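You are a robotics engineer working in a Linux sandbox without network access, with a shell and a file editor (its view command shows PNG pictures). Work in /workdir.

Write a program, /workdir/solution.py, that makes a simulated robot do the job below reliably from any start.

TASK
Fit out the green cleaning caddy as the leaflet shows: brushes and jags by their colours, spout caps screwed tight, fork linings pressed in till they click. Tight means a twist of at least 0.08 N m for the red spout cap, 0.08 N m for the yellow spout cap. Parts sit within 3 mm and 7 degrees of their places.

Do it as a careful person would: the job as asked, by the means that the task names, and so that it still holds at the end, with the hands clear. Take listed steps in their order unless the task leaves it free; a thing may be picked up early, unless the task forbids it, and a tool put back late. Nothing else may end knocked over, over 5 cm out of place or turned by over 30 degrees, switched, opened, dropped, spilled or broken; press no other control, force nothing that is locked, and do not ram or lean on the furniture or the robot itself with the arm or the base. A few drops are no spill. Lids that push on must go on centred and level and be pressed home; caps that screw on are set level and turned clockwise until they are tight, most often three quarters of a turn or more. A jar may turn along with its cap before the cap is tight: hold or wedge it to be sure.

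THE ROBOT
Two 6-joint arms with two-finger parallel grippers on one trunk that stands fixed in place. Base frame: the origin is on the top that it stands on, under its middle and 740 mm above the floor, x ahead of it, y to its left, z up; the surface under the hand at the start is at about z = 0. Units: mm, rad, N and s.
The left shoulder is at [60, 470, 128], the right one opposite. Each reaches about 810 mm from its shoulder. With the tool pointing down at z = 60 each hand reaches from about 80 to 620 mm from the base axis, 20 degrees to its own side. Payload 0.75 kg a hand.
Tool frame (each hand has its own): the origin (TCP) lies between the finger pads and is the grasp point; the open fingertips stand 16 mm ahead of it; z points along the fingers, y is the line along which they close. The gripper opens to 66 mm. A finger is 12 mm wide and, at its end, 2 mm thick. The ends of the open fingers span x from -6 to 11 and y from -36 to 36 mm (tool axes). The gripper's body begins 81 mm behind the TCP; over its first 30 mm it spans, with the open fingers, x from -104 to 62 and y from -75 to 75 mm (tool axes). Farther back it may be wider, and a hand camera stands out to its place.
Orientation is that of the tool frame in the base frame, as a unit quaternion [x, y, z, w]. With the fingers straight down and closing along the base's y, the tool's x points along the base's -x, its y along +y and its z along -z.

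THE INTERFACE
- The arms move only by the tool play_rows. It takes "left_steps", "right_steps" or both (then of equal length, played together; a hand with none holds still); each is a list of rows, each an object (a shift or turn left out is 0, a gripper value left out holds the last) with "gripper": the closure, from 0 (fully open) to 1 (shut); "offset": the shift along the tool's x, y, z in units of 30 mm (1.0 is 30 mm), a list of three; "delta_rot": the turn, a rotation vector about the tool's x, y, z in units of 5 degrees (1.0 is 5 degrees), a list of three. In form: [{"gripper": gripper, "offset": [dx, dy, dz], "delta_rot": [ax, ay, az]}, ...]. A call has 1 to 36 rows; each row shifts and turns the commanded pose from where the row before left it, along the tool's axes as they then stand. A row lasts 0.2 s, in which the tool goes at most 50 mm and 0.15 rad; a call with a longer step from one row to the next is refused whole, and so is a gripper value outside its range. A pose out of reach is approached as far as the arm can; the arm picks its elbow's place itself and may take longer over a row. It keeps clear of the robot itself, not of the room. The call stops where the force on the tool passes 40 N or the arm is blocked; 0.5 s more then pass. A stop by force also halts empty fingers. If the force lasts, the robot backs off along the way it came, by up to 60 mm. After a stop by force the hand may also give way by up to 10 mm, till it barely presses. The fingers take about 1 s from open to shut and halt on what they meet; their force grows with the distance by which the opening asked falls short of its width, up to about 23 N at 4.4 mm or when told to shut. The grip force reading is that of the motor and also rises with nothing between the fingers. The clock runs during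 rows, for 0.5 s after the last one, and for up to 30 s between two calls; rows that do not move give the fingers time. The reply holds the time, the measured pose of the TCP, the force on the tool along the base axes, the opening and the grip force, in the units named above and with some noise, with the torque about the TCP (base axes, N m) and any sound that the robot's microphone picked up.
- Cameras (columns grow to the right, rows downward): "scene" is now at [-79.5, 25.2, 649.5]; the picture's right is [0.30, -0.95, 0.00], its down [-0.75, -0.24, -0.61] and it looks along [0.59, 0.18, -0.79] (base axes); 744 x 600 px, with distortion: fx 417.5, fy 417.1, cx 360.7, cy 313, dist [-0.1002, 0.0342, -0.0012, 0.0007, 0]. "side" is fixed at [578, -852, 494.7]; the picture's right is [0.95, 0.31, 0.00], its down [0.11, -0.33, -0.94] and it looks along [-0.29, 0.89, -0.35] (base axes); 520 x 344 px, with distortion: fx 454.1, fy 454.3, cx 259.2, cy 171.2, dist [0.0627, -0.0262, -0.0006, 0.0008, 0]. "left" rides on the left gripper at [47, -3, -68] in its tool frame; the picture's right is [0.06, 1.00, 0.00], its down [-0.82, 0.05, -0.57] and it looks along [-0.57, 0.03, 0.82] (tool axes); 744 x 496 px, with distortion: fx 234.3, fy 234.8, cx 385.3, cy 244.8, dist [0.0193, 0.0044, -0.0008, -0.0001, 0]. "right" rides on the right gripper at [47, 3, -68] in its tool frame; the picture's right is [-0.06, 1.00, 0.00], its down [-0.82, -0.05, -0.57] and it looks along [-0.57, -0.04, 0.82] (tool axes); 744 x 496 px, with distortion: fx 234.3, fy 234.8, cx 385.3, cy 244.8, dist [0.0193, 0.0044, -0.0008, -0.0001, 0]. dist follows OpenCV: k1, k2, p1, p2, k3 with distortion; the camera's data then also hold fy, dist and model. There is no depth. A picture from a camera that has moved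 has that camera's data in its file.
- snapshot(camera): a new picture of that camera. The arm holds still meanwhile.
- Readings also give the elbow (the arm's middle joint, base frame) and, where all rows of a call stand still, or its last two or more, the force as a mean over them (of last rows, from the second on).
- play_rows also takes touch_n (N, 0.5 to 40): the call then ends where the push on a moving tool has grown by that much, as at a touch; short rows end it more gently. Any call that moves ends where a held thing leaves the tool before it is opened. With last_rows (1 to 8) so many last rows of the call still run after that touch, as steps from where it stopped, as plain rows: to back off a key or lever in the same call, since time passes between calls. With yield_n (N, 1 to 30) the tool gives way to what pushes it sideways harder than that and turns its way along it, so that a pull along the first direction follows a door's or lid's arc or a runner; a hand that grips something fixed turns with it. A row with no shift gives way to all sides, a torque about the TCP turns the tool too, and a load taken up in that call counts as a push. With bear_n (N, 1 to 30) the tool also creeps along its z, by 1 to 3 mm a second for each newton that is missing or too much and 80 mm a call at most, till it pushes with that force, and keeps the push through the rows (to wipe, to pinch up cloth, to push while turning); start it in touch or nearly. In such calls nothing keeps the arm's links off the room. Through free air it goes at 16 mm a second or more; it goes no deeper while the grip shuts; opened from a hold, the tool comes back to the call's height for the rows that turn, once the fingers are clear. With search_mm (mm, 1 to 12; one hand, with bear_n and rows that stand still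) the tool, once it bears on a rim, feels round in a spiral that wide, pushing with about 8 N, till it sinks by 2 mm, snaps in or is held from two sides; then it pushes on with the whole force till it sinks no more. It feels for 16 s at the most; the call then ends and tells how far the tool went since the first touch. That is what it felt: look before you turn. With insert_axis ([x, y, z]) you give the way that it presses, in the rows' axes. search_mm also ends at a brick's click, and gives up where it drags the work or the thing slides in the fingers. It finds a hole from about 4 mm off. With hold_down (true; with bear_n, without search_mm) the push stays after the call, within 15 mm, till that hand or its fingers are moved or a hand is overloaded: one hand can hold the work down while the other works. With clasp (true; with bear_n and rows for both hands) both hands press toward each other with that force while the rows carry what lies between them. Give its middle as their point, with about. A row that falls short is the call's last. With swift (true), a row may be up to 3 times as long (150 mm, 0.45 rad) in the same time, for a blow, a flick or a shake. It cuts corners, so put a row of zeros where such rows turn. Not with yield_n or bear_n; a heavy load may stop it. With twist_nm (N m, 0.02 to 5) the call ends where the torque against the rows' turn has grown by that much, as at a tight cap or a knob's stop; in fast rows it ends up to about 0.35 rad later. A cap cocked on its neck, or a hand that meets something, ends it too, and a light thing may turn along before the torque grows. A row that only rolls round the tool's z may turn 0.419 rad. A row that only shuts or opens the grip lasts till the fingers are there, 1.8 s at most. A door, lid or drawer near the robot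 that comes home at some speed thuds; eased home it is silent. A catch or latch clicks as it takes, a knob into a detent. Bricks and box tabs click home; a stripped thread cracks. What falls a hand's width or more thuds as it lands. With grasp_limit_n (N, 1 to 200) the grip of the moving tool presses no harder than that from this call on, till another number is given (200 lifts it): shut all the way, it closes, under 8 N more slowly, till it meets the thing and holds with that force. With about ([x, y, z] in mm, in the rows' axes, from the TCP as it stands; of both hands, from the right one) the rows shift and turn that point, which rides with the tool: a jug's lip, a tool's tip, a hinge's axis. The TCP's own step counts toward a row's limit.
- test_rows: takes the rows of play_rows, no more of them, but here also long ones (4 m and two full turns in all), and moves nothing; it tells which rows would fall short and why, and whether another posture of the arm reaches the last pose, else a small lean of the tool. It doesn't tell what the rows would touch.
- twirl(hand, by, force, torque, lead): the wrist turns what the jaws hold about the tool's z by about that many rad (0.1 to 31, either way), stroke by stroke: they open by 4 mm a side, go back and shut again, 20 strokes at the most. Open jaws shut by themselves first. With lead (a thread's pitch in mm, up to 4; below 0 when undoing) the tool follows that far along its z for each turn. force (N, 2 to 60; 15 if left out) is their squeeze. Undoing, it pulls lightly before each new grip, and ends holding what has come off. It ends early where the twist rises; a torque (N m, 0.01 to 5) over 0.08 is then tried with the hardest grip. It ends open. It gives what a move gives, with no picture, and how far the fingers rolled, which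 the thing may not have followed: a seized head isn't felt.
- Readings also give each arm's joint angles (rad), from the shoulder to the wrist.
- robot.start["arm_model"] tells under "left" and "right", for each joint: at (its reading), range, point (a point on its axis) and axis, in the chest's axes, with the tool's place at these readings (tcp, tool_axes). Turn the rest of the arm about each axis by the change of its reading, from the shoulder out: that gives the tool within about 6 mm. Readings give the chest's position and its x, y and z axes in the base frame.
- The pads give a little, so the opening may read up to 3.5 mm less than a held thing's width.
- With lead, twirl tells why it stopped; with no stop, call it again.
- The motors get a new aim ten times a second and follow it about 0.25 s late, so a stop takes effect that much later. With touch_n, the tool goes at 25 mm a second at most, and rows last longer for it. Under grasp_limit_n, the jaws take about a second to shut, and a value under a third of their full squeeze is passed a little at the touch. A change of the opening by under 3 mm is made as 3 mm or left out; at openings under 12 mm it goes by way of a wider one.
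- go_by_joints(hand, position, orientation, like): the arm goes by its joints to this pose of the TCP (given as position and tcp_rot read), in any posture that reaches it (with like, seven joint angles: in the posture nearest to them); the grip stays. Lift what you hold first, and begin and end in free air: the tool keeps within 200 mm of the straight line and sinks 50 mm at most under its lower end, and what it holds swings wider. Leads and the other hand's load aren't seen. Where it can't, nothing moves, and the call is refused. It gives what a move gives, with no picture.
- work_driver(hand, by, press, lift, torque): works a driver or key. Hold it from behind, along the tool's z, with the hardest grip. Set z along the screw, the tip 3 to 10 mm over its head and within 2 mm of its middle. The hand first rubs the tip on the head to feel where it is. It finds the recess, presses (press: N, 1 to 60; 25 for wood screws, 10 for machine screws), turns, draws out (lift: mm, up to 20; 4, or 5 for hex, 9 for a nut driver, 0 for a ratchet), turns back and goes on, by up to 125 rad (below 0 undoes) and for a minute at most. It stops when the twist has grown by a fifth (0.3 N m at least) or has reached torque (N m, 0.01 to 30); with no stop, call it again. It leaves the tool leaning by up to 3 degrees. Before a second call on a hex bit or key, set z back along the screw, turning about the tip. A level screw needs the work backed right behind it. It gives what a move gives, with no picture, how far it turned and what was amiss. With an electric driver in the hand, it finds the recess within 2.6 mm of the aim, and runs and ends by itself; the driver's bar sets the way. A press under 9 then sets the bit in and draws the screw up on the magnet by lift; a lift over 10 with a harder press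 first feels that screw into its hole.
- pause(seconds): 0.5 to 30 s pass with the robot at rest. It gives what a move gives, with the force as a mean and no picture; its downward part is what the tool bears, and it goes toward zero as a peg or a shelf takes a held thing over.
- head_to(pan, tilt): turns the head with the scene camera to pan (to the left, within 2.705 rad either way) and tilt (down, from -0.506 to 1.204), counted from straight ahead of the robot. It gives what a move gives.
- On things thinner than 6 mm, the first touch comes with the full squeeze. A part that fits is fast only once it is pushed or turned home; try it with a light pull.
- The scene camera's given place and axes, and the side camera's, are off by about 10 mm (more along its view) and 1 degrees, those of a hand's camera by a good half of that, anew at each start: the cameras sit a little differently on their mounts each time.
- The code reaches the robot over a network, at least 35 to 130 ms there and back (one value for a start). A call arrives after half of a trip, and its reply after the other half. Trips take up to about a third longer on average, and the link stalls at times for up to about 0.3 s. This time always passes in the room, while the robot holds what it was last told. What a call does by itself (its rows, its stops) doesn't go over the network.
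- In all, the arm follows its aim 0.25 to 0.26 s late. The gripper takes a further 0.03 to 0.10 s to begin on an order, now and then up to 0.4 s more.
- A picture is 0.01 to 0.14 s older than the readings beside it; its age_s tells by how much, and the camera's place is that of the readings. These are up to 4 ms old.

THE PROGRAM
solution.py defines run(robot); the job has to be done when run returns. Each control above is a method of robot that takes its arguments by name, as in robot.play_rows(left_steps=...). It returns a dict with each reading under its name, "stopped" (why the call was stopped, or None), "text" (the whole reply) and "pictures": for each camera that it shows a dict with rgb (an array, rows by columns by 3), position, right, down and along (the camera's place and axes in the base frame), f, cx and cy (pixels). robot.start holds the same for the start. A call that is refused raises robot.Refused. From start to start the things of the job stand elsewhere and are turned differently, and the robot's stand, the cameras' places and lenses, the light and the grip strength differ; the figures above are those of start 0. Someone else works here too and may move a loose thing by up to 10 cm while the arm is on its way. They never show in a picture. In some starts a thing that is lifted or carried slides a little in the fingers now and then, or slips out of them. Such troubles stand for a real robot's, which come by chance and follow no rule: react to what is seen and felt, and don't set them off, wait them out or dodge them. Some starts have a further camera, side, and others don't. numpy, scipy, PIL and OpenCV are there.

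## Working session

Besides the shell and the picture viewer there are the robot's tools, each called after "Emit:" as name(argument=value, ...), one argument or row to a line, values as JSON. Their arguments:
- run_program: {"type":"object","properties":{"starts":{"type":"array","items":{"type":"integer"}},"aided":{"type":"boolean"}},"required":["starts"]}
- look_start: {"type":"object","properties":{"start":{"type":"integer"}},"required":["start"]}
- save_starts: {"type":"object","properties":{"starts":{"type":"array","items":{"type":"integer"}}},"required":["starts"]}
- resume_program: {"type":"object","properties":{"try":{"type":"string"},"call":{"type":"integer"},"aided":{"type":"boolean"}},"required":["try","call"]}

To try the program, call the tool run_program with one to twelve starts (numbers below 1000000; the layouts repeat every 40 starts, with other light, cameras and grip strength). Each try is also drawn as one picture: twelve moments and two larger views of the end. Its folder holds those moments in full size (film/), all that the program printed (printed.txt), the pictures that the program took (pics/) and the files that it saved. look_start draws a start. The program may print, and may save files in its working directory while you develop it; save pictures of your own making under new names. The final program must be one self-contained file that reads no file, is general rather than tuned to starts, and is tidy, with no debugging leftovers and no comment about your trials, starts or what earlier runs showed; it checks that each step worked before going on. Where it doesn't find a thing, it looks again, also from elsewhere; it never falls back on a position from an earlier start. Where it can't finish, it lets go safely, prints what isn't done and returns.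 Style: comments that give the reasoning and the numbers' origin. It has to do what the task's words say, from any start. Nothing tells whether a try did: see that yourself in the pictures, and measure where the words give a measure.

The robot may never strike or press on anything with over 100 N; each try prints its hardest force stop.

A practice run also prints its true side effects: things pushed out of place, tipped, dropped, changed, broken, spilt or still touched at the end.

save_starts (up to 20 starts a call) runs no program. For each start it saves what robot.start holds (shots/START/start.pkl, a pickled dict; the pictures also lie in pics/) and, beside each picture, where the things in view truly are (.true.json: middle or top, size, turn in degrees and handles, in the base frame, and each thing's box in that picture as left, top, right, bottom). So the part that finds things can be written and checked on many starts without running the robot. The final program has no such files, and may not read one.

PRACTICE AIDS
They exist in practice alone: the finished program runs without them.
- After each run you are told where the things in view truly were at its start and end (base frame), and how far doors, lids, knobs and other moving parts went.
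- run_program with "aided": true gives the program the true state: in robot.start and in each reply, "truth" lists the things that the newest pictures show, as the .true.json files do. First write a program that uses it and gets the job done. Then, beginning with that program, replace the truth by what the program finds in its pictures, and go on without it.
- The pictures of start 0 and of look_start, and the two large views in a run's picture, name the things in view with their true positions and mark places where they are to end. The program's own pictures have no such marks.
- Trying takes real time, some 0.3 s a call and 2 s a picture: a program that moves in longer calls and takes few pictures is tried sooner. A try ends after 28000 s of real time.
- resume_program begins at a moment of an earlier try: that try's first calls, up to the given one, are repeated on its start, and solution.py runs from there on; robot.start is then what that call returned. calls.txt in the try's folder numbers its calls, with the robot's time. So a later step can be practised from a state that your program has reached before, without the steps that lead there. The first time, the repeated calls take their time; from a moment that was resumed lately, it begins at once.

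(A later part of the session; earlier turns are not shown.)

Emit:
run_program(
  starts=[52,53,54,55,56,57,58,59,60,61,62],
  aided=true,
)

```text
start 52: the program ran to its end; ended at 1031 s after 787 calls; force stops 0; side effects: none; picture: runs/026_start52/film.png
truly, at the start (base frame, mm): caddy fork middle [445.0, 475.0, 85.0], turned -90.0 degrees; caddy fork middle [445.0, 545.0, 85.0], turned -90.0 degrees; three colour tip block middle [312.0, 501.0, 32.0], turned 79.0 degrees; red bore brush middle [455.0, 212.0, 56.0], turned -90.0 degrees; yellow bore brush middle [455.0, 380.0, 56.0], turned -90.0 degrees; blue bore brush middle [455.0, 156.0, 56.0], turned -90.0 degrees; red patch jag middle [455.0, 100.0, 47.0], turned -90.0 degrees; yellow patch jag middle [455.0, 268.0, 47.0], turned -90.0 degrees; blue patch jag middle [455.0, 324.0, 47.0], turned -90.0 degrees; square solvent bottle middle [595.0, 30.0, 25.0], turned -9.0 degrees; square oil bottle middle [169.0, -114.0, 40.0], turned 112.0 degrees; patch tin middle [172.0, 14.0, 21.0], turned -133.0 degrees; wooden rod handle middle [410.0, -155.0, 71.0], turned -90.0 degrees; brass rod guide middle [200.0, -67.0, 27.0], turned 76.0 degrees; orange fork lining middle [489.0, 621.0, 25.0], turned 40.0 degrees; orange fork lining middle [370.0, 630.0, 34.0], turned -90.0 degrees
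truly, at the end (base frame, mm): caddy fork middle [445.0, 475.0, 85.0], turned -90.0 degrees; caddy fork middle [445.0, 545.0, 85.0], turned -90.0 degrees; three colour tip block middle [278.0, 314.0, 42.0], turned -90.0 degrees; red bore brush middle [293.0, 349.0, 86.0], turned -45.0 degrees; yellow bore brush middle [293.0, 314.0, 86.0], turned -30.0 degrees; blue bore brush middle [401.0, 125.0, 17.0], turned 22.0 degrees; red patch jag middle [263.0, 350.0, 77.0], turned 59.0 degrees; yellow patch jag middle [263.0, 314.0, 77.0], turned 118.0 degrees; blue patch jag middle [263.0, 280.0, 77.0], turned -92.0 degrees; square solvent bottle middle [595.0, 30.0, 25.0], turned -9.0 degrees; square oil bottle middle [169.0, -114.0, 40.0], turned 112.0 degrees; patch tin middle [172.0, 14.0, 21.0], turned -133.0 degrees; wooden rod handle middle [410.0, -155.0, 71.0], turned -90.0 degrees; brass rod guide middle [200.0, -67.0, 27.0], turned 76.0 degrees; orange fork lining middle [489.0, 621.0, 25.0], turned 41.0 degrees; orange fork lining middle [370.0, 630.0, 34.0], turned -90.0 degrees
Giving up on the blue brush: the blue brush can't be gripped where it lies.
Giving up on the blue brush: the blue brush can't be gripped where it lies.
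Not done: blue brush

start 53: the program ran to its end; ended at 1048 s after 844 calls; force stops 0; side effects: none; picture: runs/026_start53/film.png
truly, at the start (base frame, mm): caddy fork middle [445.0, 375.0, 85.0], turned -90.0 degrees; caddy fork middle [445.0, 445.0, 85.0], turned -90.0 degrees; three colour tip block middle [334.0, 430.0, 32.0], turned -110.0 degrees; red bore brush middle [455.0, 112.0, 56.0], turned -90.0 degrees; yellow bore brush middle [455.0, 280.0, 56.0], turned -90.0 degrees; blue bore brush middle [455.0, 56.0, 56.0], turned -90.0 degrees; red patch jag middle [455.0, 0.0, 47.0], turned -90.0 degrees; yellow patch jag middle [455.0, 168.0, 47.0], turned -90.0 degrees; blue patch jag middle [455.0, 224.0, 47.0], turned -90.0 degrees; square solvent bottle middle [583.0, -215.0, 22.0], turned 151.0 degrees; square oil bottle middle [201.0, -127.0, 52.0], turned 146.0 degrees; patch tin middle [168.0, 175.0, 15.0], turned -145.0 degrees; wooden rod handle middle [410.0, -255.0, 71.0], turned -90.0 degrees; brass rod guide middle [466.0, -262.0, 27.0], turned -99.0 degrees; orange fork lining middle [489.0, 542.0, 25.0], turned -29.0 degrees; orange fork lining middle [429.0, 515.0, 25.0], turned -18.0 degrees
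truly, at the end (base frame, mm): caddy fork middle [445.0, 375.0, 85.0], turned -90.0 degrees; caddy fork middle [445.0, 445.0, 85.0], turned -90.0 degrees; three colour tip block middle [278.0, 215.0, 42.0], turned -90.0 degrees; red bore brush middle [293.0, 250.0, 86.0], turned 105.0 degrees; yellow bore brush middle [293.0, 215.0, 86.0], turned 165.0 degrees; blue bore brush middle [294.0, 180.0, 86.0], turned 77.0 degrees; red patch jag middle [264.0, 250.0, 77.0], turned 61.0 degrees; yellow patch jag middle [409.0, 143.0, 17.0], turned -16.0 degrees; blue patch jag middle [264.0, 181.0, 77.0], turned 59.0 degrees; square solvent bottle middle [583.0, -215.0, 22.0], turned 151.0 degrees; square oil bottle middle [201.0, -127.0, 52.0], turned 146.0 degrees; patch tin middle [168.0, 175.0, 15.0], turned -145.0 degrees; wooden rod handle middle [410.0, -255.0, 71.0], turned -90.0 degrees; brass rod guide middle [466.0, -262.0, 27.0], turned -99.0 degrees; orange fork lining middle [489.0, 542.0, 25.0], turned -31.0 degrees; orange fork lining middle [429.0, 515.0, 25.0], turned -20.0 degrees
Giving up on the yellow jag: the yellow jag can't be gripped where it lies.
Giving up on the blue jag: the yellow jag can't be moved away from the blue jag.
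Giving up on the red brush: the red brush can't be gripped where it lies.
Giving up on the yellow jag: the yellow jag can't be gripped where it lies.
Not done: yellow jag

start 54: the program ran to its end; ended at 1103 s after 909 calls; force stops 0; side effects: none; picture: runs/026_start54/film.png
truly, at the start (base frame, mm): caddy fork middle [445.0, 525.0, 85.0], turned -90.0 degrees; caddy fork middle [445.0, 595.0, 85.0], turned -90.0 degrees; three colour tip block middle [217.0, 594.0, 32.0], turned 35.0 degrees; red bore brush middle [455.0, 262.0, 56.0], turned -90.0 degrees; yellow bore brush middle [455.0, 430.0, 56.0], turned -90.0 degrees; blue bore brush middle [455.0, 206.0, 56.0], turned -90.0 degrees; red patch jag middle [455.0, 150.0, 47.0], turned -90.0 degrees; yellow patch jag middle [455.0, 318.0, 47.0], turned -90.0 degrees; blue patch jag middle [455.0, 374.0, 47.0], turned -90.0 degrees; square solvent bottle middle [335.0, -73.0, 55.0], turned -96.0 degrees; square oil bottle middle [197.0, 76.0, 52.0], turned -125.0 degrees; patch tin middle [174.0, 287.0, 21.0], turned 4.0 degrees; wooden rod handle middle [410.0, -105.0, 71.0], turned -90.0 degrees; brass rod guide middle [389.0, 3.0, 27.0], turned -28.0 degrees; orange fork lining middle [499.0, 674.0, 25.0], turned -39.0 degrees; orange fork lining middle [406.0, 698.0, 25.0], turned 25.0 degrees
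truly, at the end (base frame, mm): caddy fork middle [445.0, 525.0, 85.0], turned -90.0 degrees; caddy fork middle [445.0, 595.0, 85.0], turned -90.0 degrees; three colour tip block middle [278.0, 365.0, 42.0], turned -90.0 degrees; red bore brush middle [292.0, 400.0, 86.0], turned -150.0 degrees; yellow bore brush middle [292.0, 365.0, 86.0], turned 178.0 degrees; blue bore brush middle [278.0, 360.0, 67.0], turned -151.0 degrees; red patch jag middle [262.0, 400.0, 77.0], turned -91.0 degrees; yellow patch jag middle [262.0, 365.0, 77.0], turned -61.0 degrees; blue patch jag middle [263.0, 330.0, 77.0], turned -29.0 degrees; square solvent bottle middle [335.0, -73.0, 55.0], turned -96.0 degrees; square oil bottle middle [197.0, 76.0, 52.0], turned -125.0 degrees; patch tin middle [174.0, 287.0, 21.0], turned 4.0 degrees; wooden rod handle middle [410.0, -105.0, 71.0], turned -90.0 degrees; brass rod guide middle [389.0, 3.0, 27.0], turned -28.0 degrees; orange fork lining middle [499.0, 674.0, 25.0], turned -39.0 degrees; orange fork lining middle [406.0, 698.0, 25.0], turned 24.0 degrees
Giving up on the blue brush: the blue brush can't be gripped where it lies.
Giving up on the blue brush: the blue brush can't be gripped where it lies.
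Not done: blue brush

start 55: the program ran to its end; ended at 2044 s after 1420 calls; force stops 1, the hardest at 40 N; side effects: none; picture: runs/026_start55/film.png
truly, at the start (base frame, mm): caddy fork middle [445.0, 425.0, 85.0], turned -90.0 degrees; caddy fork middle [445.0, 495.0, 85.0], turned -90.0 degrees; three colour tip block middle [323.0, 499.0, 32.0], turned 29.0 degrees; red bore brush middle [455.0, 162.0, 56.0], turned -90.0 degrees; yellow bore brush middle [455.0, 330.0, 56.0], turned -90.0 degrees; blue bore brush middle [455.0, 106.0, 56.0], turned -90.0 degrees; red patch jag middle [455.0, 50.0, 47.0], turned -90.0 degrees; yellow patch jag middle [455.0, 218.0, 47.0], turned -90.0 degrees; blue patch jag middle [455.0, 274.0, 47.0], turned -90.0 degrees; square solvent bottle middle [378.0, -36.0, 55.0], turned -33.0 degrees; square oil bottle middle [198.0, -156.0, 52.0], turned 119.0 degrees; patch tin middle [200.0, -78.0, 27.0], turned 128.0 degrees; wooden rod handle middle [410.0, -205.0, 71.0], turned -90.0 degrees; brass rod guide middle [446.0, -46.0, 27.0], turned -28.0 degrees; orange fork lining middle [479.0, 562.0, 25.0], turned 170.0 degrees; orange fork lining middle [370.0, 580.0, 34.0], turned -90.0 degrees
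truly, at the end (base frame, mm): caddy fork middle [445.0, 425.0, 85.0], turned -90.0 degrees; caddy fork middle [445.0, 495.0, 85.0], turned -90.0 degrees; three colour tip block middle [277.0, 266.0, 42.0], turned -90.0 degrees; red bore brush middle [292.0, 300.0, 86.0], turned -45.0 degrees; yellow bore brush middle [292.0, 266.0, 86.0], turned -80.0 degrees; blue bore brush middle [292.0, 231.0, 86.0], turned 150.0 degrees; red patch jag middle [263.0, 301.0, 77.0], turned 135.0 degrees; yellow patch jag middle [428.0, 219.0, 41.0], turned -81.0 degrees; blue patch jag middle [262.0, 231.0, 77.0], turned 16.0 degrees; square solvent bottle middle [378.0, -36.0, 55.0], turned -33.0 degrees; square oil bottle middle [198.0, -156.0, 52.0], turned 119.0 degrees; patch tin middle [200.0, -78.0, 27.0], turned 128.0 degrees; wooden rod handle middle [410.0, -205.0, 71.0], turned -90.0 degrees; brass rod guide middle [446.0, -46.0, 27.0], turned -28.0 degrees; orange fork lining middle [479.0, 562.0, 25.0], turned 172.0 degrees; orange fork lining middle [370.0, 580.0, 34.0], turned -90.0 degrees
Giving up on the yellow jag: the yellow jag can't be gripped where it lies.
Giving up on the yellow jag: the yellow jag can't be gripped where it lies.
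Not done: yellow jag

start 56: the program ran to its end; ended at 1158 s after 909 calls; force stops 1, the hardest at 40 N; side effects: none; picture: runs/026_start56/film.png
truly, at the start (base frame, mm): caddy fork middle [445.0, 425.0, 85.0], turned -90.0 degrees; caddy fork middle [445.0, 495.0, 85.0], turned -90.0 degrees; three colour tip block middle [277.0, 468.0, 32.0], turned 77.0 degrees; red bore brush middle [455.0, 162.0, 56.0], turned -90.0 degrees; yellow bore brush middle [455.0, 330.0, 56.0], turned -90.0 degrees; blue bore brush middle [455.0, 106.0, 56.0], turned -90.0 degrees; red patch jag middle [455.0, 50.0, 47.0], turned -90.0 degrees; yellow patch jag middle [455.0, 218.0, 47.0], turned -90.0 degrees; blue patch jag middle [455.0, 274.0, 47.0], turned -90.0 degrees; square solvent bottle middle [594.0, -204.0, 22.0], turned 148.0 degrees; square oil bottle middle [248.0, -211.0, 52.0], turned -13.0 degrees; patch tin middle [184.0, -119.0, 23.0], turned -43.0 degrees; wooden rod handle middle [410.0, -205.0, 71.0], turned -90.0 degrees; brass rod guide middle [539.0, -63.0, 8.0], turned 113.0 degrees; orange fork lining middle [473.0, 558.0, 25.0], turned 108.0 degrees; orange fork lining middle [351.0, 554.0, 25.0], turned 61.0 degrees
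truly, at the end (base frame, mm): caddy fork middle [445.0, 425.0, 85.0], turned -90.0 degrees; caddy fork middle [445.0, 495.0, 85.0], turned -90.0 degrees; three colour tip block middle [277.0, 264.0, 42.0], turned -90.0 degrees; red bore brush middle [292.0, 299.0, 86.0], turned 151.0 degrees; yellow bore brush middle [292.0, 264.0, 86.0], turned 150.0 degrees; blue bore brush middle [292.0, 229.0, 86.0], turned -116.0 degrees; red patch jag middle [262.0, 299.0, 77.0], turned 58.0 degrees; yellow patch jag middle [262.0, 264.0, 77.0], turned 90.0 degrees; blue patch jag middle [262.0, 229.0, 77.0], turned 29.0 degrees; square solvent bottle middle [594.0, -204.0, 22.0], turned 148.0 degrees; square oil bottle middle [248.0, -211.0, 52.0], turned -13.0 degrees; patch tin middle [183.0, -119.0, 23.0], turned -43.0 degrees; wooden rod handle middle [410.0, -205.0, 71.0], turned -90.0 degrees; brass rod guide middle [539.0, -63.0, 8.0], turned 113.0 degrees; orange fork lining middle [473.0, 558.0, 25.0], turned 111.0 degrees; orange fork lining middle [351.0, 554.0, 25.0], turned 63.0 degrees
Giving up on the red jag: the fingers did not close on the red jag as they should.
The caddy is fitted out.

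start 57: the program ran to its end; ended at 2791 s after 2127 calls; force stops 1, the hardest at 40 N; side effects: none; picture: runs/026_start57/film.png
truly, at the start (base frame, mm): caddy fork middle [445.0, 425.0, 85.0], turned -90.0 degrees; caddy fork middle [445.0, 495.0, 85.0], turned -90.0 degrees; three colour tip block middle [328.0, 466.0, 32.0], turned 102.0 degrees; red bore brush middle [455.0, 162.0, 56.0], turned -90.0 degrees; yellow bore brush middle [455.0, 330.0, 56.0], turned -90.0 degrees; blue bore brush middle [455.0, 106.0, 56.0], turned -90.0 degrees; red patch jag middle [455.0, 50.0, 47.0], turned -90.0 degrees; yellow patch jag middle [455.0, 218.0, 47.0], turned -90.0 degrees; blue patch jag middle [455.0, 274.0, 47.0], turned -90.0 degrees; square solvent bottle middle [579.0, -226.0, 22.0], turned -7.0 degrees; square oil bottle middle [211.0, -109.0, 52.0], turned -170.0 degrees; patch tin middle [544.0, -69.0, 15.0], turned -26.0 degrees; wooden rod handle middle [410.0, -205.0, 71.0], turned -90.0 degrees; brass rod guide middle [225.0, -182.0, 27.0], turned -67.0 degrees; orange fork lining middle [512.0, 600.0, 23.0], turned 0.0 degrees; orange fork lining middle [372.0, 560.0, 25.0], turned 67.0 degrees
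truly, at the end (base frame, mm): caddy fork middle [311.0, 352.0, 90.0], turned 90.0 degrees; caddy fork middle [311.0, 27.0, 90.0], turned 90.0 degrees; three colour tip block middle [278.0, 264.0, 42.0], turned -90.0 degrees; red bore brush middle [293.0, 299.0, 86.0], turned 103.0 degrees; yellow bore brush middle [431.0, 279.0, 17.0], turned 163.0 degrees; blue bore brush middle [293.0, 229.0, 86.0], turned 22.0 degrees; red patch jag middle [331.0, 227.0, 46.0], turned 28.0 degrees; yellow patch jag middle [402.0, 249.0, 17.0], turned 11.0 degrees; blue patch jag middle [264.0, 229.0, 77.0], turned -71.0 degrees; square solvent bottle middle [349.0, 149.0, 61.0], turned 0.0 degrees; square oil bottle middle [280.0, 87.0, 58.0], turned -180.0 degrees; patch tin middle [274.0, 162.0, 43.0], turned -65.0 degrees; wooden rod handle middle [353.0, 295.0, 75.0], turned 134.0 degrees; brass rod guide middle [353.0, 235.0, 57.0], turned 23.0 degrees; orange fork lining middle [311.0, 352.0, 142.0], turned -90.0 degrees; orange fork lining middle [311.0, 27.0, 142.0], turned 89.0 degrees
Giving up on the red jag: the red jag can't be gripped where it lies.
Giving up on the yellow jag: the yellow jag can't be gripped where it lies.
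Giving up on the yellow brush: the yellow brush can't be gripped where it lies.
Giving up on the left fork: the fork can't be gripped where it lies.
Giving up on the red jag: the red jag can't be gripped where it lies.
Giving up on the yellow jag: the yellow jag can't be gripped where it lies.
Giving up on the yellow brush: the yellow brush can't be gripped where it lies.
Not done: red jag, yellow jag, yellow brush

start 58: the program ran to its end; ended at 2314 s after 1752 calls; force stops 0; side effects: none; picture: runs/026_start58/film.png
truly, at the start (base frame, mm): caddy fork middle [445.0, 375.0, 85.0], turned -90.0 degrees; caddy fork middle [445.0, 445.0, 85.0], turned -90.0 degrees; three colour tip block middle [316.0, 386.0, 32.0], turned -163.0 degrees; red bore brush middle [455.0, 112.0, 56.0], turned -90.0 degrees; yellow bore brush middle [455.0, 280.0, 56.0], turned -90.0 degrees; blue bore brush middle [455.0, 56.0, 56.0], turned -90.0 degrees; red patch jag middle [455.0, 0.0, 47.0], turned -90.0 degrees; yellow patch jag middle [455.0, 168.0, 47.0], turned -90.0 degrees; blue patch jag middle [455.0, 224.0, 47.0], turned -90.0 degrees; square solvent bottle middle [536.0, -119.0, 43.0], turned -110.0 degrees; square oil bottle middle [489.0, -211.0, 52.0], turned -10.0 degrees; patch tin middle [180.0, 1.0, 22.0], turned -157.0 degrees; wooden rod handle middle [410.0, -255.0, 71.0], turned -90.0 degrees; brass rod guide middle [461.0, -78.0, 27.0], turned -71.0 degrees; orange fork lining middle [476.0, 521.0, 25.0], turned 113.0 degrees; orange fork lining middle [370.0, 530.0, 34.0], turned -90.0 degrees
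truly, at the end (base frame, mm): caddy fork middle [309.0, 302.0, 90.0], turned -90.0 degrees; caddy fork middle [310.0, -22.0, 90.0], turned -90.0 degrees; three colour tip block middle [277.0, 216.0, 42.0], turned -90.0 degrees; red bore brush middle [292.0, 251.0, 86.0], turned 119.0 degrees; yellow bore brush middle [412.0, 215.0, 17.0], turned 46.0 degrees; blue bore brush middle [293.0, 180.0, 86.0], turned 19.0 degrees; red patch jag middle [310.0, 242.0, 54.0], turned -15.0 degrees; yellow patch jag middle [262.0, 216.0, 77.0], turned -63.0 degrees; blue patch jag middle [399.0, 169.0, 17.0], turned -12.0 degrees; square solvent bottle middle [347.0, 101.0, 61.0], turned 180.0 degrees; square oil bottle middle [280.0, 37.0, 58.0], turned 0.0 degrees; patch tin middle [274.0, 112.0, 43.0], turned 176.0 degrees; wooden rod handle middle [352.0, 245.0, 75.0], turned -124.0 degrees; brass rod guide middle [320.0, 250.0, 51.0], turned 18.0 degrees; orange fork lining middle [310.0, -22.0, 142.0], turned -90.0 degrees; orange fork lining middle [309.0, 302.0, 142.0], turned -90.0 degrees
Giving up on the brass guide: the brass guide can't be gripped where it lies.
Giving up on the red jag: the brass guide can't be moved away from the red jag.
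Giving up on the blue jag: the blue jag can't be gripped where it lies.
Giving up on the yellow brush: the blue jag can't be moved away from the yellow brush.
Giving up on the brass guide: the brass guide can't be gripped where it lies.
Giving up on the red jag: the red jag can't be gripped where it lies.
Giving up on the blue jag: the blue jag can't be gripped where it lies.
Giving up on the yellow brush: the blue jag can't be moved away from the yellow brush.
Not done: brass guide, red jag, blue jag, yellow brush

start 59: the program ran to its end; ended at 2191 s after 1632 calls; force stops 0; side effects: none; picture: runs/026_start59/film.png
truly, at the start (base frame, mm): caddy fork middle [445.0, 425.0, 85.0], turned -90.0 degrees; caddy fork middle [445.0, 495.0, 85.0], turned -90.0 degrees; three colour tip block middle [253.0, 518.0, 32.0], turned 83.0 degrees; red bore brush middle [455.0, 162.0, 56.0], turned -90.0 degrees; yellow bore brush middle [455.0, 330.0, 56.0], turned -90.0 degrees; blue bore brush middle [455.0, 106.0, 56.0], turned -90.0 degrees; red patch jag middle [455.0, 50.0, 47.0], turned -90.0 degrees; yellow patch jag middle [455.0, 218.0, 47.0], turned -90.0 degrees; blue patch jag middle [455.0, 274.0, 47.0], turned -90.0 degrees; square solvent bottle middle [581.0, -219.0, 22.0], turned 111.0 degrees; square oil bottle middle [240.0, -164.0, 52.0], turned -51.0 degrees; patch tin middle [426.0, -65.0, 27.0], turned -112.0 degrees; wooden rod handle middle [410.0, -205.0, 71.0], turned -90.0 degrees; brass rod guide middle [368.0, -22.0, 27.0], turned 176.0 degrees; orange fork lining middle [445.0, 579.0, 25.0], turned -117.0 degrees; orange fork lining middle [346.0, 558.0, 25.0], turned 33.0 degrees
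truly, at the end (base frame, mm): caddy fork middle [310.0, 352.0, 90.0], turned -90.0 degrees; caddy fork middle [310.0, 28.0, 90.0], turned -90.0 degrees; three colour tip block middle [278.0, 264.0, 42.0], turned -90.0 degrees; red bore brush middle [292.0, 299.0, 86.0], turned 162.0 degrees; yellow bore brush middle [293.0, 264.0, 86.0], turned 100.0 degrees; blue bore brush middle [437.0, 101.0, 17.0], turned 175.0 degrees; red patch jag middle [263.0, 299.0, 77.0], turned 117.0 degrees; yellow patch jag middle [263.0, 264.0, 77.0], turned 59.0 degrees; blue patch jag middle [263.0, 229.0, 77.0], turned -55.0 degrees; square solvent bottle middle [348.0, 150.0, 61.0], turned -89.0 degrees; square oil bottle middle [280.0, 88.0, 58.0], turned -2.0 degrees; patch tin middle [273.0, 162.0, 43.0], turned -62.0 degrees; wooden rod handle middle [352.0, 294.0, 75.0], turned -86.0 degrees; brass rod guide middle [352.0, 235.0, 57.0], turned 67.0 degrees; orange fork lining middle [310.0, 28.0, 142.0], turned 90.0 degrees; orange fork lining middle [310.0, 352.0, 142.0], turned 90.0 degrees
Giving up on the blue brush: the blue brush can't be gripped where it lies.
Giving up on the blue brush: the blue brush can't be gripped where it lies.
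Not done: blue brush

start 60: the program ran to its end; ended at 2663 s after 1901 calls; force stops 0; side effects: none; picture: runs/026_start60/film.png
truly, at the start (base frame, mm): caddy fork middle [445.0, 525.0, 85.0], turned -90.0 degrees; caddy fork middle [445.0, 595.0, 85.0], turned -90.0 degrees; three colour tip block middle [209.0, 595.0, 32.0], turned -173.0 degrees; red bore brush middle [455.0, 262.0, 56.0], turned -90.0 degrees; yellow bore brush middle [455.0, 430.0, 56.0], turned -90.0 degrees; blue bore brush middle [455.0, 206.0, 56.0], turned -90.0 degrees; red patch jag middle [455.0, 150.0, 47.0], turned -90.0 degrees; yellow patch jag middle [455.0, 318.0, 47.0], turned -90.0 degrees; blue patch jag middle [455.0, 374.0, 47.0], turned -90.0 degrees; square solvent bottle middle [409.0, 36.0, 55.0], turned -5.0 degrees; square oil bottle middle [480.0, -64.0, 52.0], turned 89.0 degrees; patch tin middle [166.0, 143.0, 15.0], turned 2.0 degrees; wooden rod handle middle [410.0, -105.0, 71.0], turned -90.0 degrees; brass rod guide middle [498.0, 56.0, 27.0], turned 179.0 degrees; orange fork lining middle [433.0, 660.0, 25.0], turned 152.0 degrees; orange fork lining middle [370.0, 680.0, 34.0], turned -90.0 degrees
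truly, at the end (base frame, mm): caddy fork middle [311.0, 452.0, 90.0], turned -90.0 degrees; caddy fork middle [311.0, 127.0, 90.0], turned -90.0 degrees; three colour tip block middle [278.0, 365.0, 42.0], turned -91.0 degrees; red bore brush middle [293.0, 399.0, 86.0], turned -91.0 degrees; yellow bore brush middle [293.0, 364.0, 86.0], turned -16.0 degrees; blue bore brush middle [292.0, 330.0, 86.0], turned 103.0 degrees; red patch jag middle [263.0, 399.0, 77.0], turned -66.0 degrees; yellow patch jag middle [437.0, 320.0, 31.0], turned -152.0 degrees; blue patch jag middle [262.0, 329.0, 77.0], turned -167.0 degrees; square solvent bottle middle [348.0, 250.0, 61.0], turned 91.0 degrees; square oil bottle middle [280.0, 188.0, 58.0], turned -88.0 degrees; patch tin middle [274.0, 262.0, 43.0], turned 31.0 degrees; wooden rod handle middle [352.0, 395.0, 75.0], turned 144.0 degrees; brass rod guide middle [352.0, 335.0, 57.0], turned -158.0 degrees; orange fork lining middle [311.0, 127.0, 142.0], turned 90.0 degrees; orange fork lining middle [311.0, 452.0, 142.0], turned -90.0 degrees
Giving up on the yellow jag: the yellow jag is no longer where it was.
Giving up on the yellow jag: the yellow jag can't be gripped where it lies.
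Not done: yellow jag

start 61: the program ran to its end; ended at 1775 s after 1354 calls; force stops 0; side effects: none; picture: runs/026_start61/film.png
truly, at the start (base frame, mm): caddy fork middle [445.0, 475.0, 85.0], turned -90.0 degrees; caddy fork middle [445.0, 545.0, 85.0], turned -90.0 degrees; three colour tip block middle [239.0, 616.0, 32.0], turned -37.0 degrees; red bore brush middle [455.0, 212.0, 56.0], turned -90.0 degrees; yellow bore brush middle [455.0, 380.0, 56.0], turned -90.0 degrees; blue bore brush middle [455.0, 156.0, 56.0], turned -90.0 degrees; red patch jag middle [455.0, 100.0, 47.0], turned -90.0 degrees; yellow patch jag middle [455.0, 268.0, 47.0], turned -90.0 degrees; blue patch jag middle [455.0, 324.0, 47.0], turned -90.0 degrees; square solvent bottle middle [593.0, -68.0, 22.0], turned 172.0 degrees; square oil bottle middle [417.0, -63.0, 52.0], turned 35.0 degrees; patch tin middle [172.0, -53.0, 21.0], turned 102.0 degrees; wooden rod handle middle [410.0, -155.0, 71.0], turned -90.0 degrees; brass rod guide middle [347.0, -137.0, 27.0], turned -136.0 degrees; orange fork lining middle [443.0, 651.0, 25.0], turned 59.0 degrees; orange fork lining middle [360.0, 572.0, 25.0], turned -49.0 degrees
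truly, at the end (base frame, mm): caddy fork middle [311.0, 402.0, 90.0], turned -90.0 degrees; caddy fork middle [311.0, 78.0, 90.0], turned -90.0 degrees; three colour tip block middle [279.0, 316.0, 42.0], turned -90.0 degrees; red bore brush middle [294.0, 351.0, 86.0], turned -122.0 degrees; yellow bore brush middle [294.0, 316.0, 86.0], turned 179.0 degrees; blue bore brush middle [294.0, 280.0, 86.0], turned 3.0 degrees; red patch jag middle [264.0, 351.0, 77.0], turned -50.0 degrees; yellow patch jag middle [264.0, 316.0, 77.0], turned 114.0 degrees; blue patch jag middle [264.0, 281.0, 77.0], turned 15.0 degrees; square solvent bottle middle [348.0, 200.0, 61.0], turned -180.0 degrees; square oil bottle middle [280.0, 138.0, 58.0], turned 0.0 degrees; patch tin middle [275.0, 211.0, 43.0], turned 53.0 degrees; wooden rod handle middle [353.0, 344.0, 75.0], turned 150.0 degrees; brass rod guide middle [353.0, 285.0, 57.0], turned 124.0 degrees; orange fork lining middle [311.0, 78.0, 142.0], turned -90.0 degrees; orange fork lining middle [311.0, 402.0, 142.0], turned 90.0 degrees
The caddy is fitted out.

start 62: the program ran to its end; ended at 2148 s after 1604 calls; force stops 0; side effects: none; picture: runs/026_start62/film.png
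truly, at the start (base frame, mm): caddy fork middle [445.0, 375.0, 85.0], turned -90.0 degrees; caddy fork middle [445.0, 445.0, 85.0], turned -90.0 degrees; three colour tip block middle [319.0, 420.0, 32.0], turned -43.0 degrees; red bore brush middle [455.0, 112.0, 56.0], turned -90.0 degrees; yellow bore brush middle [455.0, 280.0, 56.0], turned -90.0 degrees; blue bore brush middle [455.0, 56.0, 56.0], turned -90.0 degrees; red patch jag middle [455.0, 0.0, 47.0], turned -90.0 degrees; yellow patch jag middle [455.0, 168.0, 47.0], turned -90.0 degrees; blue patch jag middle [455.0, 224.0, 47.0], turned -90.0 degrees; square solvent bottle middle [209.0, -109.0, 55.0], turned 97.0 degrees; square oil bottle middle [533.0, -125.0, 40.0], turned -90.0 degrees; patch tin middle [183.0, 3.0, 23.0], turned -14.0 degrees; wooden rod handle middle [410.0, -255.0, 71.0], turned -90.0 degrees; brass rod guide middle [302.0, -121.0, 27.0], turned 119.0 degrees; orange fork lining middle [493.0, 548.0, 25.0], turned -14.0 degrees; orange fork lining middle [413.0, 548.0, 25.0], turned -118.0 degrees
truly, at the end (base frame, mm): caddy fork middle [310.0, 302.0, 90.0], turned -90.0 degrees; caddy fork middle [310.0, -22.0, 90.0], turned 90.0 degrees; three colour tip block middle [278.0, 214.0, 42.0], turned -90.0 degrees; red bore brush middle [292.0, 250.0, 86.0], turned 58.0 degrees; yellow bore brush middle [292.0, 214.0, 86.0], turned 56.0 degrees; blue bore brush middle [292.0, 180.0, 86.0], turned 164.0 degrees; red patch jag middle [289.0, 421.0, 16.0], turned -153.0 degrees; yellow patch jag middle [263.0, 215.0, 77.0], turned -44.0 degrees; blue patch jag middle [263.0, 180.0, 77.0], turned 179.0 degrees; square solvent bottle middle [348.0, 100.0, 61.0], turned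 2.0 degrees; square oil bottle middle [280.0, 37.0, 58.0], turned -89.0 degrees; patch tin middle [273.0, 111.0, 43.0], turned -38.0 degrees; wooden rod handle middle [351.0, 245.0, 75.0], turned 13.0 degrees; brass rod guide middle [352.0, 184.0, 57.0], turned 22.0 degrees; orange fork lining middle [310.0, -22.0, 142.0], turned -90.0 degrees; orange fork lining middle [310.0, 302.0, 142.0], turned 90.0 degrees
Giving up on the red jag: the red jag can't be gripped where it lies.
Giving up on the red jag: the red jag can't be gripped where it lies.
Not done: red jag
```

```bash
cd /workdir; ls; ls dev | head -100; cat dev/only.json; echo; cat dev/tests.json; wc -l dev/src/*.py
```

```text
dev
pics
runs
shots
solution.py
src
start0
__pycache__
build.py
bundle.py
c1.py
c5.py
cache
cache.py
cad2.py
caddy.pkl
caddy.py
cal5.py
cal6.pkl
cal6.py
cal7.py
cols.pkl
cols.py
cols2.py
core.py
d1.py
d1s.sh
d2.py
d3.py
d4.py
d5.py
dump.py
dump2.py
e.py
e1.py
e2.py
e3.py
e4.py
e5.py
e6.py
e7.py
ed.py
ex.py
f.sh
f0.txt
f1.py
f2.py
f3.py
f4.py
final.py
final_025.py
fing.pkl
fing2.py
fing3.py
fingers.py
fr.pkl
fr.py
fr2.py
fr3.py
fr4.py
fr5.py
fx.py
g1.py
g2.py
g3.py
g4.py
g5.py
g6.py
g7.py
hooks.py
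i1.py
i2.py
k1.py
k2.py
kin0.py
kin1.pkl
kin1.py
l1.py
l2.py
l3.py
lg.sh
live.py
mont.py
only.json
p1.py
p2.py
p3.py
p4.py
p5.py
p6.py
p6_drop_12400.pkl
p6_drop_12401.pkl
p6_drop_12484.pkl
p6_drop_12991.pkl
p6_drop_13052.pkl
p6_drop_13140.pkl
p6_start_13139.pkl
p6a.txt
p6b.txt
p7.py
p8.py
plot.py
probe.py
q1.py
q10.py
q2.py
q3.py
{"52": ["block", "jag", "brush"], "53": ["block", "jag", "brush"], "54": ["block", "jag", "brush"], "55": ["block", "jag", "brush"], "56": ["block", "jag", "brush"]}
{"52": ["slips", "always"], "53": ["slips", "always"], "54": ["slips", "always"], "55": ["slips", "always"], "56": ["slips", "always"], "57": ["slips"], "58": ["slips"], "59": ["slips"], "60": ["slips"], "61": ["slips"], "62": ["slips"], "63": ["slips"]}wc: 'dev/src/*.py': No such file or directory
```

```bash
cd /workdir/dev; cat src/47_kinds.py
```

```text
cat: src/47_kinds.py: No such file or directory
```

```bash
cd /workdir/dev; cat src/70_planning.py
```

```text
cat: src/70_planning.py: No such file or directory
```

```bash
cd /workdir/dev; cat src/90_job.py
```

```text
cat: src/90_job.py: No such file or directory
```

```bash
cd /workdir; cp dev/final_025.py solution.py; wc -l src/*.py; cat src/47_kinds.py
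```

```text
   318 src/10_geometry.py
    83 src/20_kinematics.py
   284 src/30_pictures.py
    42 src/40_hand.py
   108 src/45_models.py
   156 src/47_kinds.py
   229 src/50_arms.py
    97 src/55_survey.py
   347 src/60_world.py
   310 src/70_planning.py
   136 src/80_bench.py
   424 src/90_job.py
  2534 total
# ======================================================================================
# The kinds of part: how they can lie, how they can be held, and where each one belongs
# ======================================================================================

ROUND = 24  # a round part counts as having this many equal turns
UPRIGHT, ON_SIDE, UPSIDE_DOWN, FLAT = np.eye(4), rot_y(90 * DEG), rot_y(180 * DEG), rot_x(90 * DEG)

# The pads meet a part at `point`, closing along `axis`. `pad` is the spot of the pads that
# lies there, in the tool's frame; they carry best at their middle, 6 mm from their ends.
# On a cone they may shut further than its `width`, by its `taper`.
Pinch = collections.namedtuple("Pinch", "point axis width cost pad taper", defaults=(0.0, (3, 0, 10), 0.0))
NOT_TO_FIT = 6.0  # the cost of a pinch that will only do to get a part out of a corner


class Kind:
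    """`rests` are the ways it may be found, and `parks` those in which it is safe to put it down.

    `key` is the colour that gives it away; it may stand `sunk` deep in one of the holders' `sockets`.
    The jaws come at it `spare` mm wider than it is. A `slender` part swings easily in the fingers,
    and a `soft` one is flattened by them. Let go within `glide` mm of its seat, it goes home by itself.
    """

    def __init__(self, name, solid, symmetry, key, parks, rests, pinches, sockets=(), sunk=0.0, slender=False, soft=False, glide=4.0):
        self.name, self.solid, self.key, self.sockets, self.sunk = name, solid, key, sockets, sunk
        self.slender, self.soft, self.glide = slender, soft, glide
        self.spare = 14.0 if slender else 22.0
        self.drop = 4.0 if slender else 0.0  # how far over its seat it is let go, to keep the fingers off its host
        self.parks, self.rests, self.pinches = parks, parks + rests, pinches
        self.turns = np.array([rot_z(2 * np.pi * k / symmetry) for k in range(symmetry)])

    def yawed(self, rest):
        """The rest at every 15 degrees of yaw that makes a difference."""
        count = ROUND // len(self.turns) if abs(rest[2, 2]) > 0.99 else ROUND
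        return [rot_z(2 * np.pi * k / ROUND) @ rest for k in range(count)]

    def laid(self, orientation, xy, level):
        """The pose with this orientation that has its middle over xy and rests on a level."""
        middle = apply(orientation, self.solid.centre)
        foot = apply(orientation, self.solid.corners)[:, 2].min()
        return shift(xy[0] - middle[0], xy[1] - middle[1], level - foot) @ orientation

    def squeezed(self, pinch, width):
        """Its shape between fingers that stand so far apart."""
        squash = np.diag(np.r_[1 - (1 - width / pinch.width) * np.abs(pinch.axis), 1])
        return self.solid.moved(shift(*pinch.point) @ squash @ inv(shift(*pinch.point))) if self.soft else self.solid

    def spun_like(self, pose, other):
        """The pose turned about the part's own axis, as far as its symmetry allows, to be most like another."""
        M, pitch = pose[:3, :3].T @ other[:3, :3], 2 * np.pi / len(self.turns)
        angle = np.arctan2(M[1, 0] - M[0, 1], M[0, 0] + M[1, 1])
        return pose @ rot_z(angle if len(self.turns) == ROUND else round(angle / pitch) * pitch)

    def key_area(self):
        """The key colour's area in a picture: on average a body shows a quarter of its surface."""
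        keyed = self.solid.skin[2] == COLOURS.index(self.key)
        return keyed.sum() / 600 * sum(piece.hull.area for piece in self.solid.pieces) / 4

    def key_heights(self):
        """How high over its support the key colour may show; heights close together count as one."""
        points, _, colours = self.solid.skin
        keyed = points[colours == COLOURS.index(self.key)]
        heights = sorted(np.percentile(apply(self.laid(rest, (0, 0), 0), keyed)[:, 2], 65) for rest in self.rests)
        return heights[:1] + heights[-1:] if heights[-1] - heights[0] > 20 else [np.mean(heights)]

    def grasps(self):
        """Pinches from every 15 degrees round the closing line that leave the hand clear of the part."""
        grasps = []
        for pinch in self.pinches:
            across = turn(swing(EY, pinch.axis)) @ DOWN
            flips = (0, np.pi) if len(self.turns) == 1 or pinch.axis[2] else (0,)  # else a turn of the part does it
            tools = np.array([shift(*pinch.point) @ across @ rot_y(lean) @ rot_z(flip) @ inv(shift(*pinch.pad))
                              for lean in np.arange(24) * 15 * DEG for flip in flips])
            clear = gripper(pinch.width + 4).gaps(tools, [(self.solid, np.eye(4))], 5) > 0.7
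            grasps += [Grasp(tool, pinch) for tool in tools[clear]]
        return grasps


Grasp = collections.namedtuple("Grasp", "tool pinch")  # the tool's pose in the part's frame


def bottle_kind(name, colour, key, half, shoulder, top, label_half, bands):
    pinches = [Pinch((0, 0, shoulder * 0.5), EY, 2 * half), Pinch((0, 0, shoulder * 0.75), EY, 2 * half, 0.2),
               Pinch((0, 0, 12), EY, 2 * half, 2.0), Pinch((0, 0, shoulder - 8), EY, 2 * half, 1.5),
               Pinch((0, 0, 7), EY, 2 * half, NOT_TO_FIT)]
    pinches += [Pinch((0, 0, top - 6), rot_z(angle * DEG)[:3, 1], 19.4, 3.0) for angle in (0, 30, 60)]
    return Kind(name, bottle_shape(colour, half, shoulder, top, label_half, bands), 4, key, [UPRIGHT, ON_SIDE], [], pinches)


def cap_kind(colour):
    pinches = [Pinch((0, 0, 10), EY, 26.7), Pinch((0, 0, 28), EY, 6.7, NOT_TO_FIT, (3, 0, 13)),
               Pinch((10.5, 0, 8.7), EZ, 17.4, NOT_TO_FIT, (3, 0, 14))]
    return Kind(colour + " cap", cap_shape(colour), ROUND, colour, [UPRIGHT, ON_SIDE], [rot_y(117 * DEG)], pinches)


def rod_kind(colour, name, head, solid):
    # Only pads that cover most of the collar keep a rod from swinging when its foot is pushed.
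    pinches = [Pinch((0, 0, 20), EY, 9.0, 0.0, (3, 0, 12)), Pinch((0, 0, 20), EY, 9.0, 1.5, (3, 0, 14)),
               Pinch((0, 0, 45), EY, 2 * head, NOT_TO_FIT, (3, 0, 13))]
    return Kind(f"{colour} {name}", solid, ROUND, colour, [rot_y(88 * DEG)], [], pinches, RACK_SOCKETS, 14, slender=True, glide=8)


BLOCK = Kind("tip block", block_shape(), 1, "yellow", [UPRIGHT, FLAT, inv(FLAT)], [ON_SIDE, inv(ON_SIDE), UPSIDE_DOWN],
             [Pinch((0, 0, 32), EX, 56), Pinch((0, 0, 20), EX, 56, 0.3), Pinch((0, 0, 20), EZ, 40, 0.3),
              Pinch((0, 26, 32), EX, 56, 4.0), Pinch((0, -26, 32), EX, 56, 4.0)])
GUIDE = Kind("brass guide", guide_shape(), ROUND, "brass", [UPRIGHT, rot_y(102 * DEG)], [rot_y(87 * DEG)],
             [Pinch((0, 0, 11), EY, 19.6), Pinch((0, 0, 17), EY, 19.6, NOT_TO_FIT, (3, 0, 14), 6)], glide=14.5)
TIN = Kind("patch tin", tin_shape(), ROUND, "blue", [UPRIGHT, ON_SIDE], [UPSIDE_DOWN],
           [Pinch((0, 0, 24), EY, 50.2), Pinch((0, 0, 15), EY, 50, 0.2)])
JAGS = {colour: rod_kind(colour, "jag", head, rod_shape(colour, 2, 36.4, head, 53, 57, "brass"))
        for colour, head in (("red", 2.5), ("yellow", 3.2), ("blue", 4.4))}
BRUSHES = {colour: rod_kind(colour, "brush", head, rod_shape(colour, 0.9, 32, head, 73.5, 75, "copper"))
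           for colour, head in (("red", 2.7), ("yellow", 3.5), ("blue", 4.3))}
SOLVENT = bottle_kind("solvent bottle", "brown", "brown", 22, 72.3, 86, 17, (("pale", 32.3, 51.4), ("red", 51.4, 57.5)))
OIL = bottle_kind("oil bottle", "pale", "yellow", 17, 66.3, 80, 13, (("yellow", 46.4, 51.1),))
RED_CAP, YELLOW_CAP = cap_kind("red"), cap_kind("yellow")
HANDLE = Kind("rod handle", handle_shape(), ROUND, "walnut", [ON_SIDE], [],
              [Pinch((0, 0, 69), EY, 24), Pinch((0, 0, 85), EY, 24, 0.6)], [HANDLE_SOCKET], 22)
FORK = Kind("fork", fork_shape(), 2, "black", [FLAT, UPRIGHT], [],
            [Pinch((0, 0, z), EY, 16, (z - 62) / 40) for z in (62, 76, 83, 90)] +
            [Pinch((34, 0, 118), EX, 16, 3.0), Pinch((0, 0, 70), EX, 61, NOT_TO_FIT)],
            FORK_SOCKETS, 23)
LINING = Kind("fork lining", lining_shape(), 2, "orange", [UPRIGHT, FLAT], [ON_SIDE, UPSIDE_DOWN],
              [Pinch((0, 0, 14), EY, 25), Pinch((0, 0, 21), EX, 50.2), Pinch((0, 0, 32), EX, 50.2, 0.6)] +
              [Pinch((x, 8, 21.6), EZ, 43.2, NOT_TO_FIT) for x in (21, -21)], soft=True)

# A place is a pose in its host's frame. The host is the caddy (None) or the part in an earlier
# place, and `depth` is how far the part travels in it.
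Place = collections.namedtuple("Place", "name kind host pose depth fix", defaults=(None,))


def leaflet():
    """The places in the leaflet's order."""
    yield Place("tip block", BLOCK, None, shift(-32, 75, DECK - 20), 20)
    yield Place("brass guide", GUIDE, None, shift(42, 45, DECK), PIN_TOP - DECK)
    yield Place("patch tin", TIN, None, shift(-36, -28, DECK - 14), 14)
    for row, kinds in ((-15, JAGS), (15, BRUSHES)):
        for y, colour in ((35, "red"), (0, "yellow"), (-35, "blue")):
            yield Place(kinds[colour].name, kinds[colour], "tip block", shift(row, y, 26.2), 13.8)
    yield Place("solvent bottle", SOLVENT, None, shift(38, -40, DECK - 24), 24)
    yield Place("oil bottle", OIL, None, shift(-30, -102, DECK - 24), 24)
    yield Place("red cap", RED_CAP, "solvent bottle", shift(0, 0, 78.8), 7.2, "screw")
    yield Place("yellow cap", YELLOW_CAP, "oil bottle", shift(0, 0, 72.8), 7.2, "screw")
    yield Place("rod handle", HANDLE, None, shift(42, 105, DECK - 22), 22)
    for name, y in (("left fork", 162), ("right fork", -162)):
        yield Place(name, FORK, None, shift(0, y, END_TOP - 42), 42)
    for side in ("left", "right"):
        yield Place(side + " lining", LINING, side + " fork", shift(0, 0, 100), 31.4, "click")


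CAP_PITCH, THREAD = 3.0, 12.4  # mm a turn, and rad from the thread's start to its end: just short of two turns
CAP_OPENING = 49.0  # 11 mm to spare on each side of a cap
TIGHT = 0.08  # N m, as the task asks
CAP_TWIST = 0.15  # well over that, since the twist is reckoned from the motors, but short of where the pads slip
```

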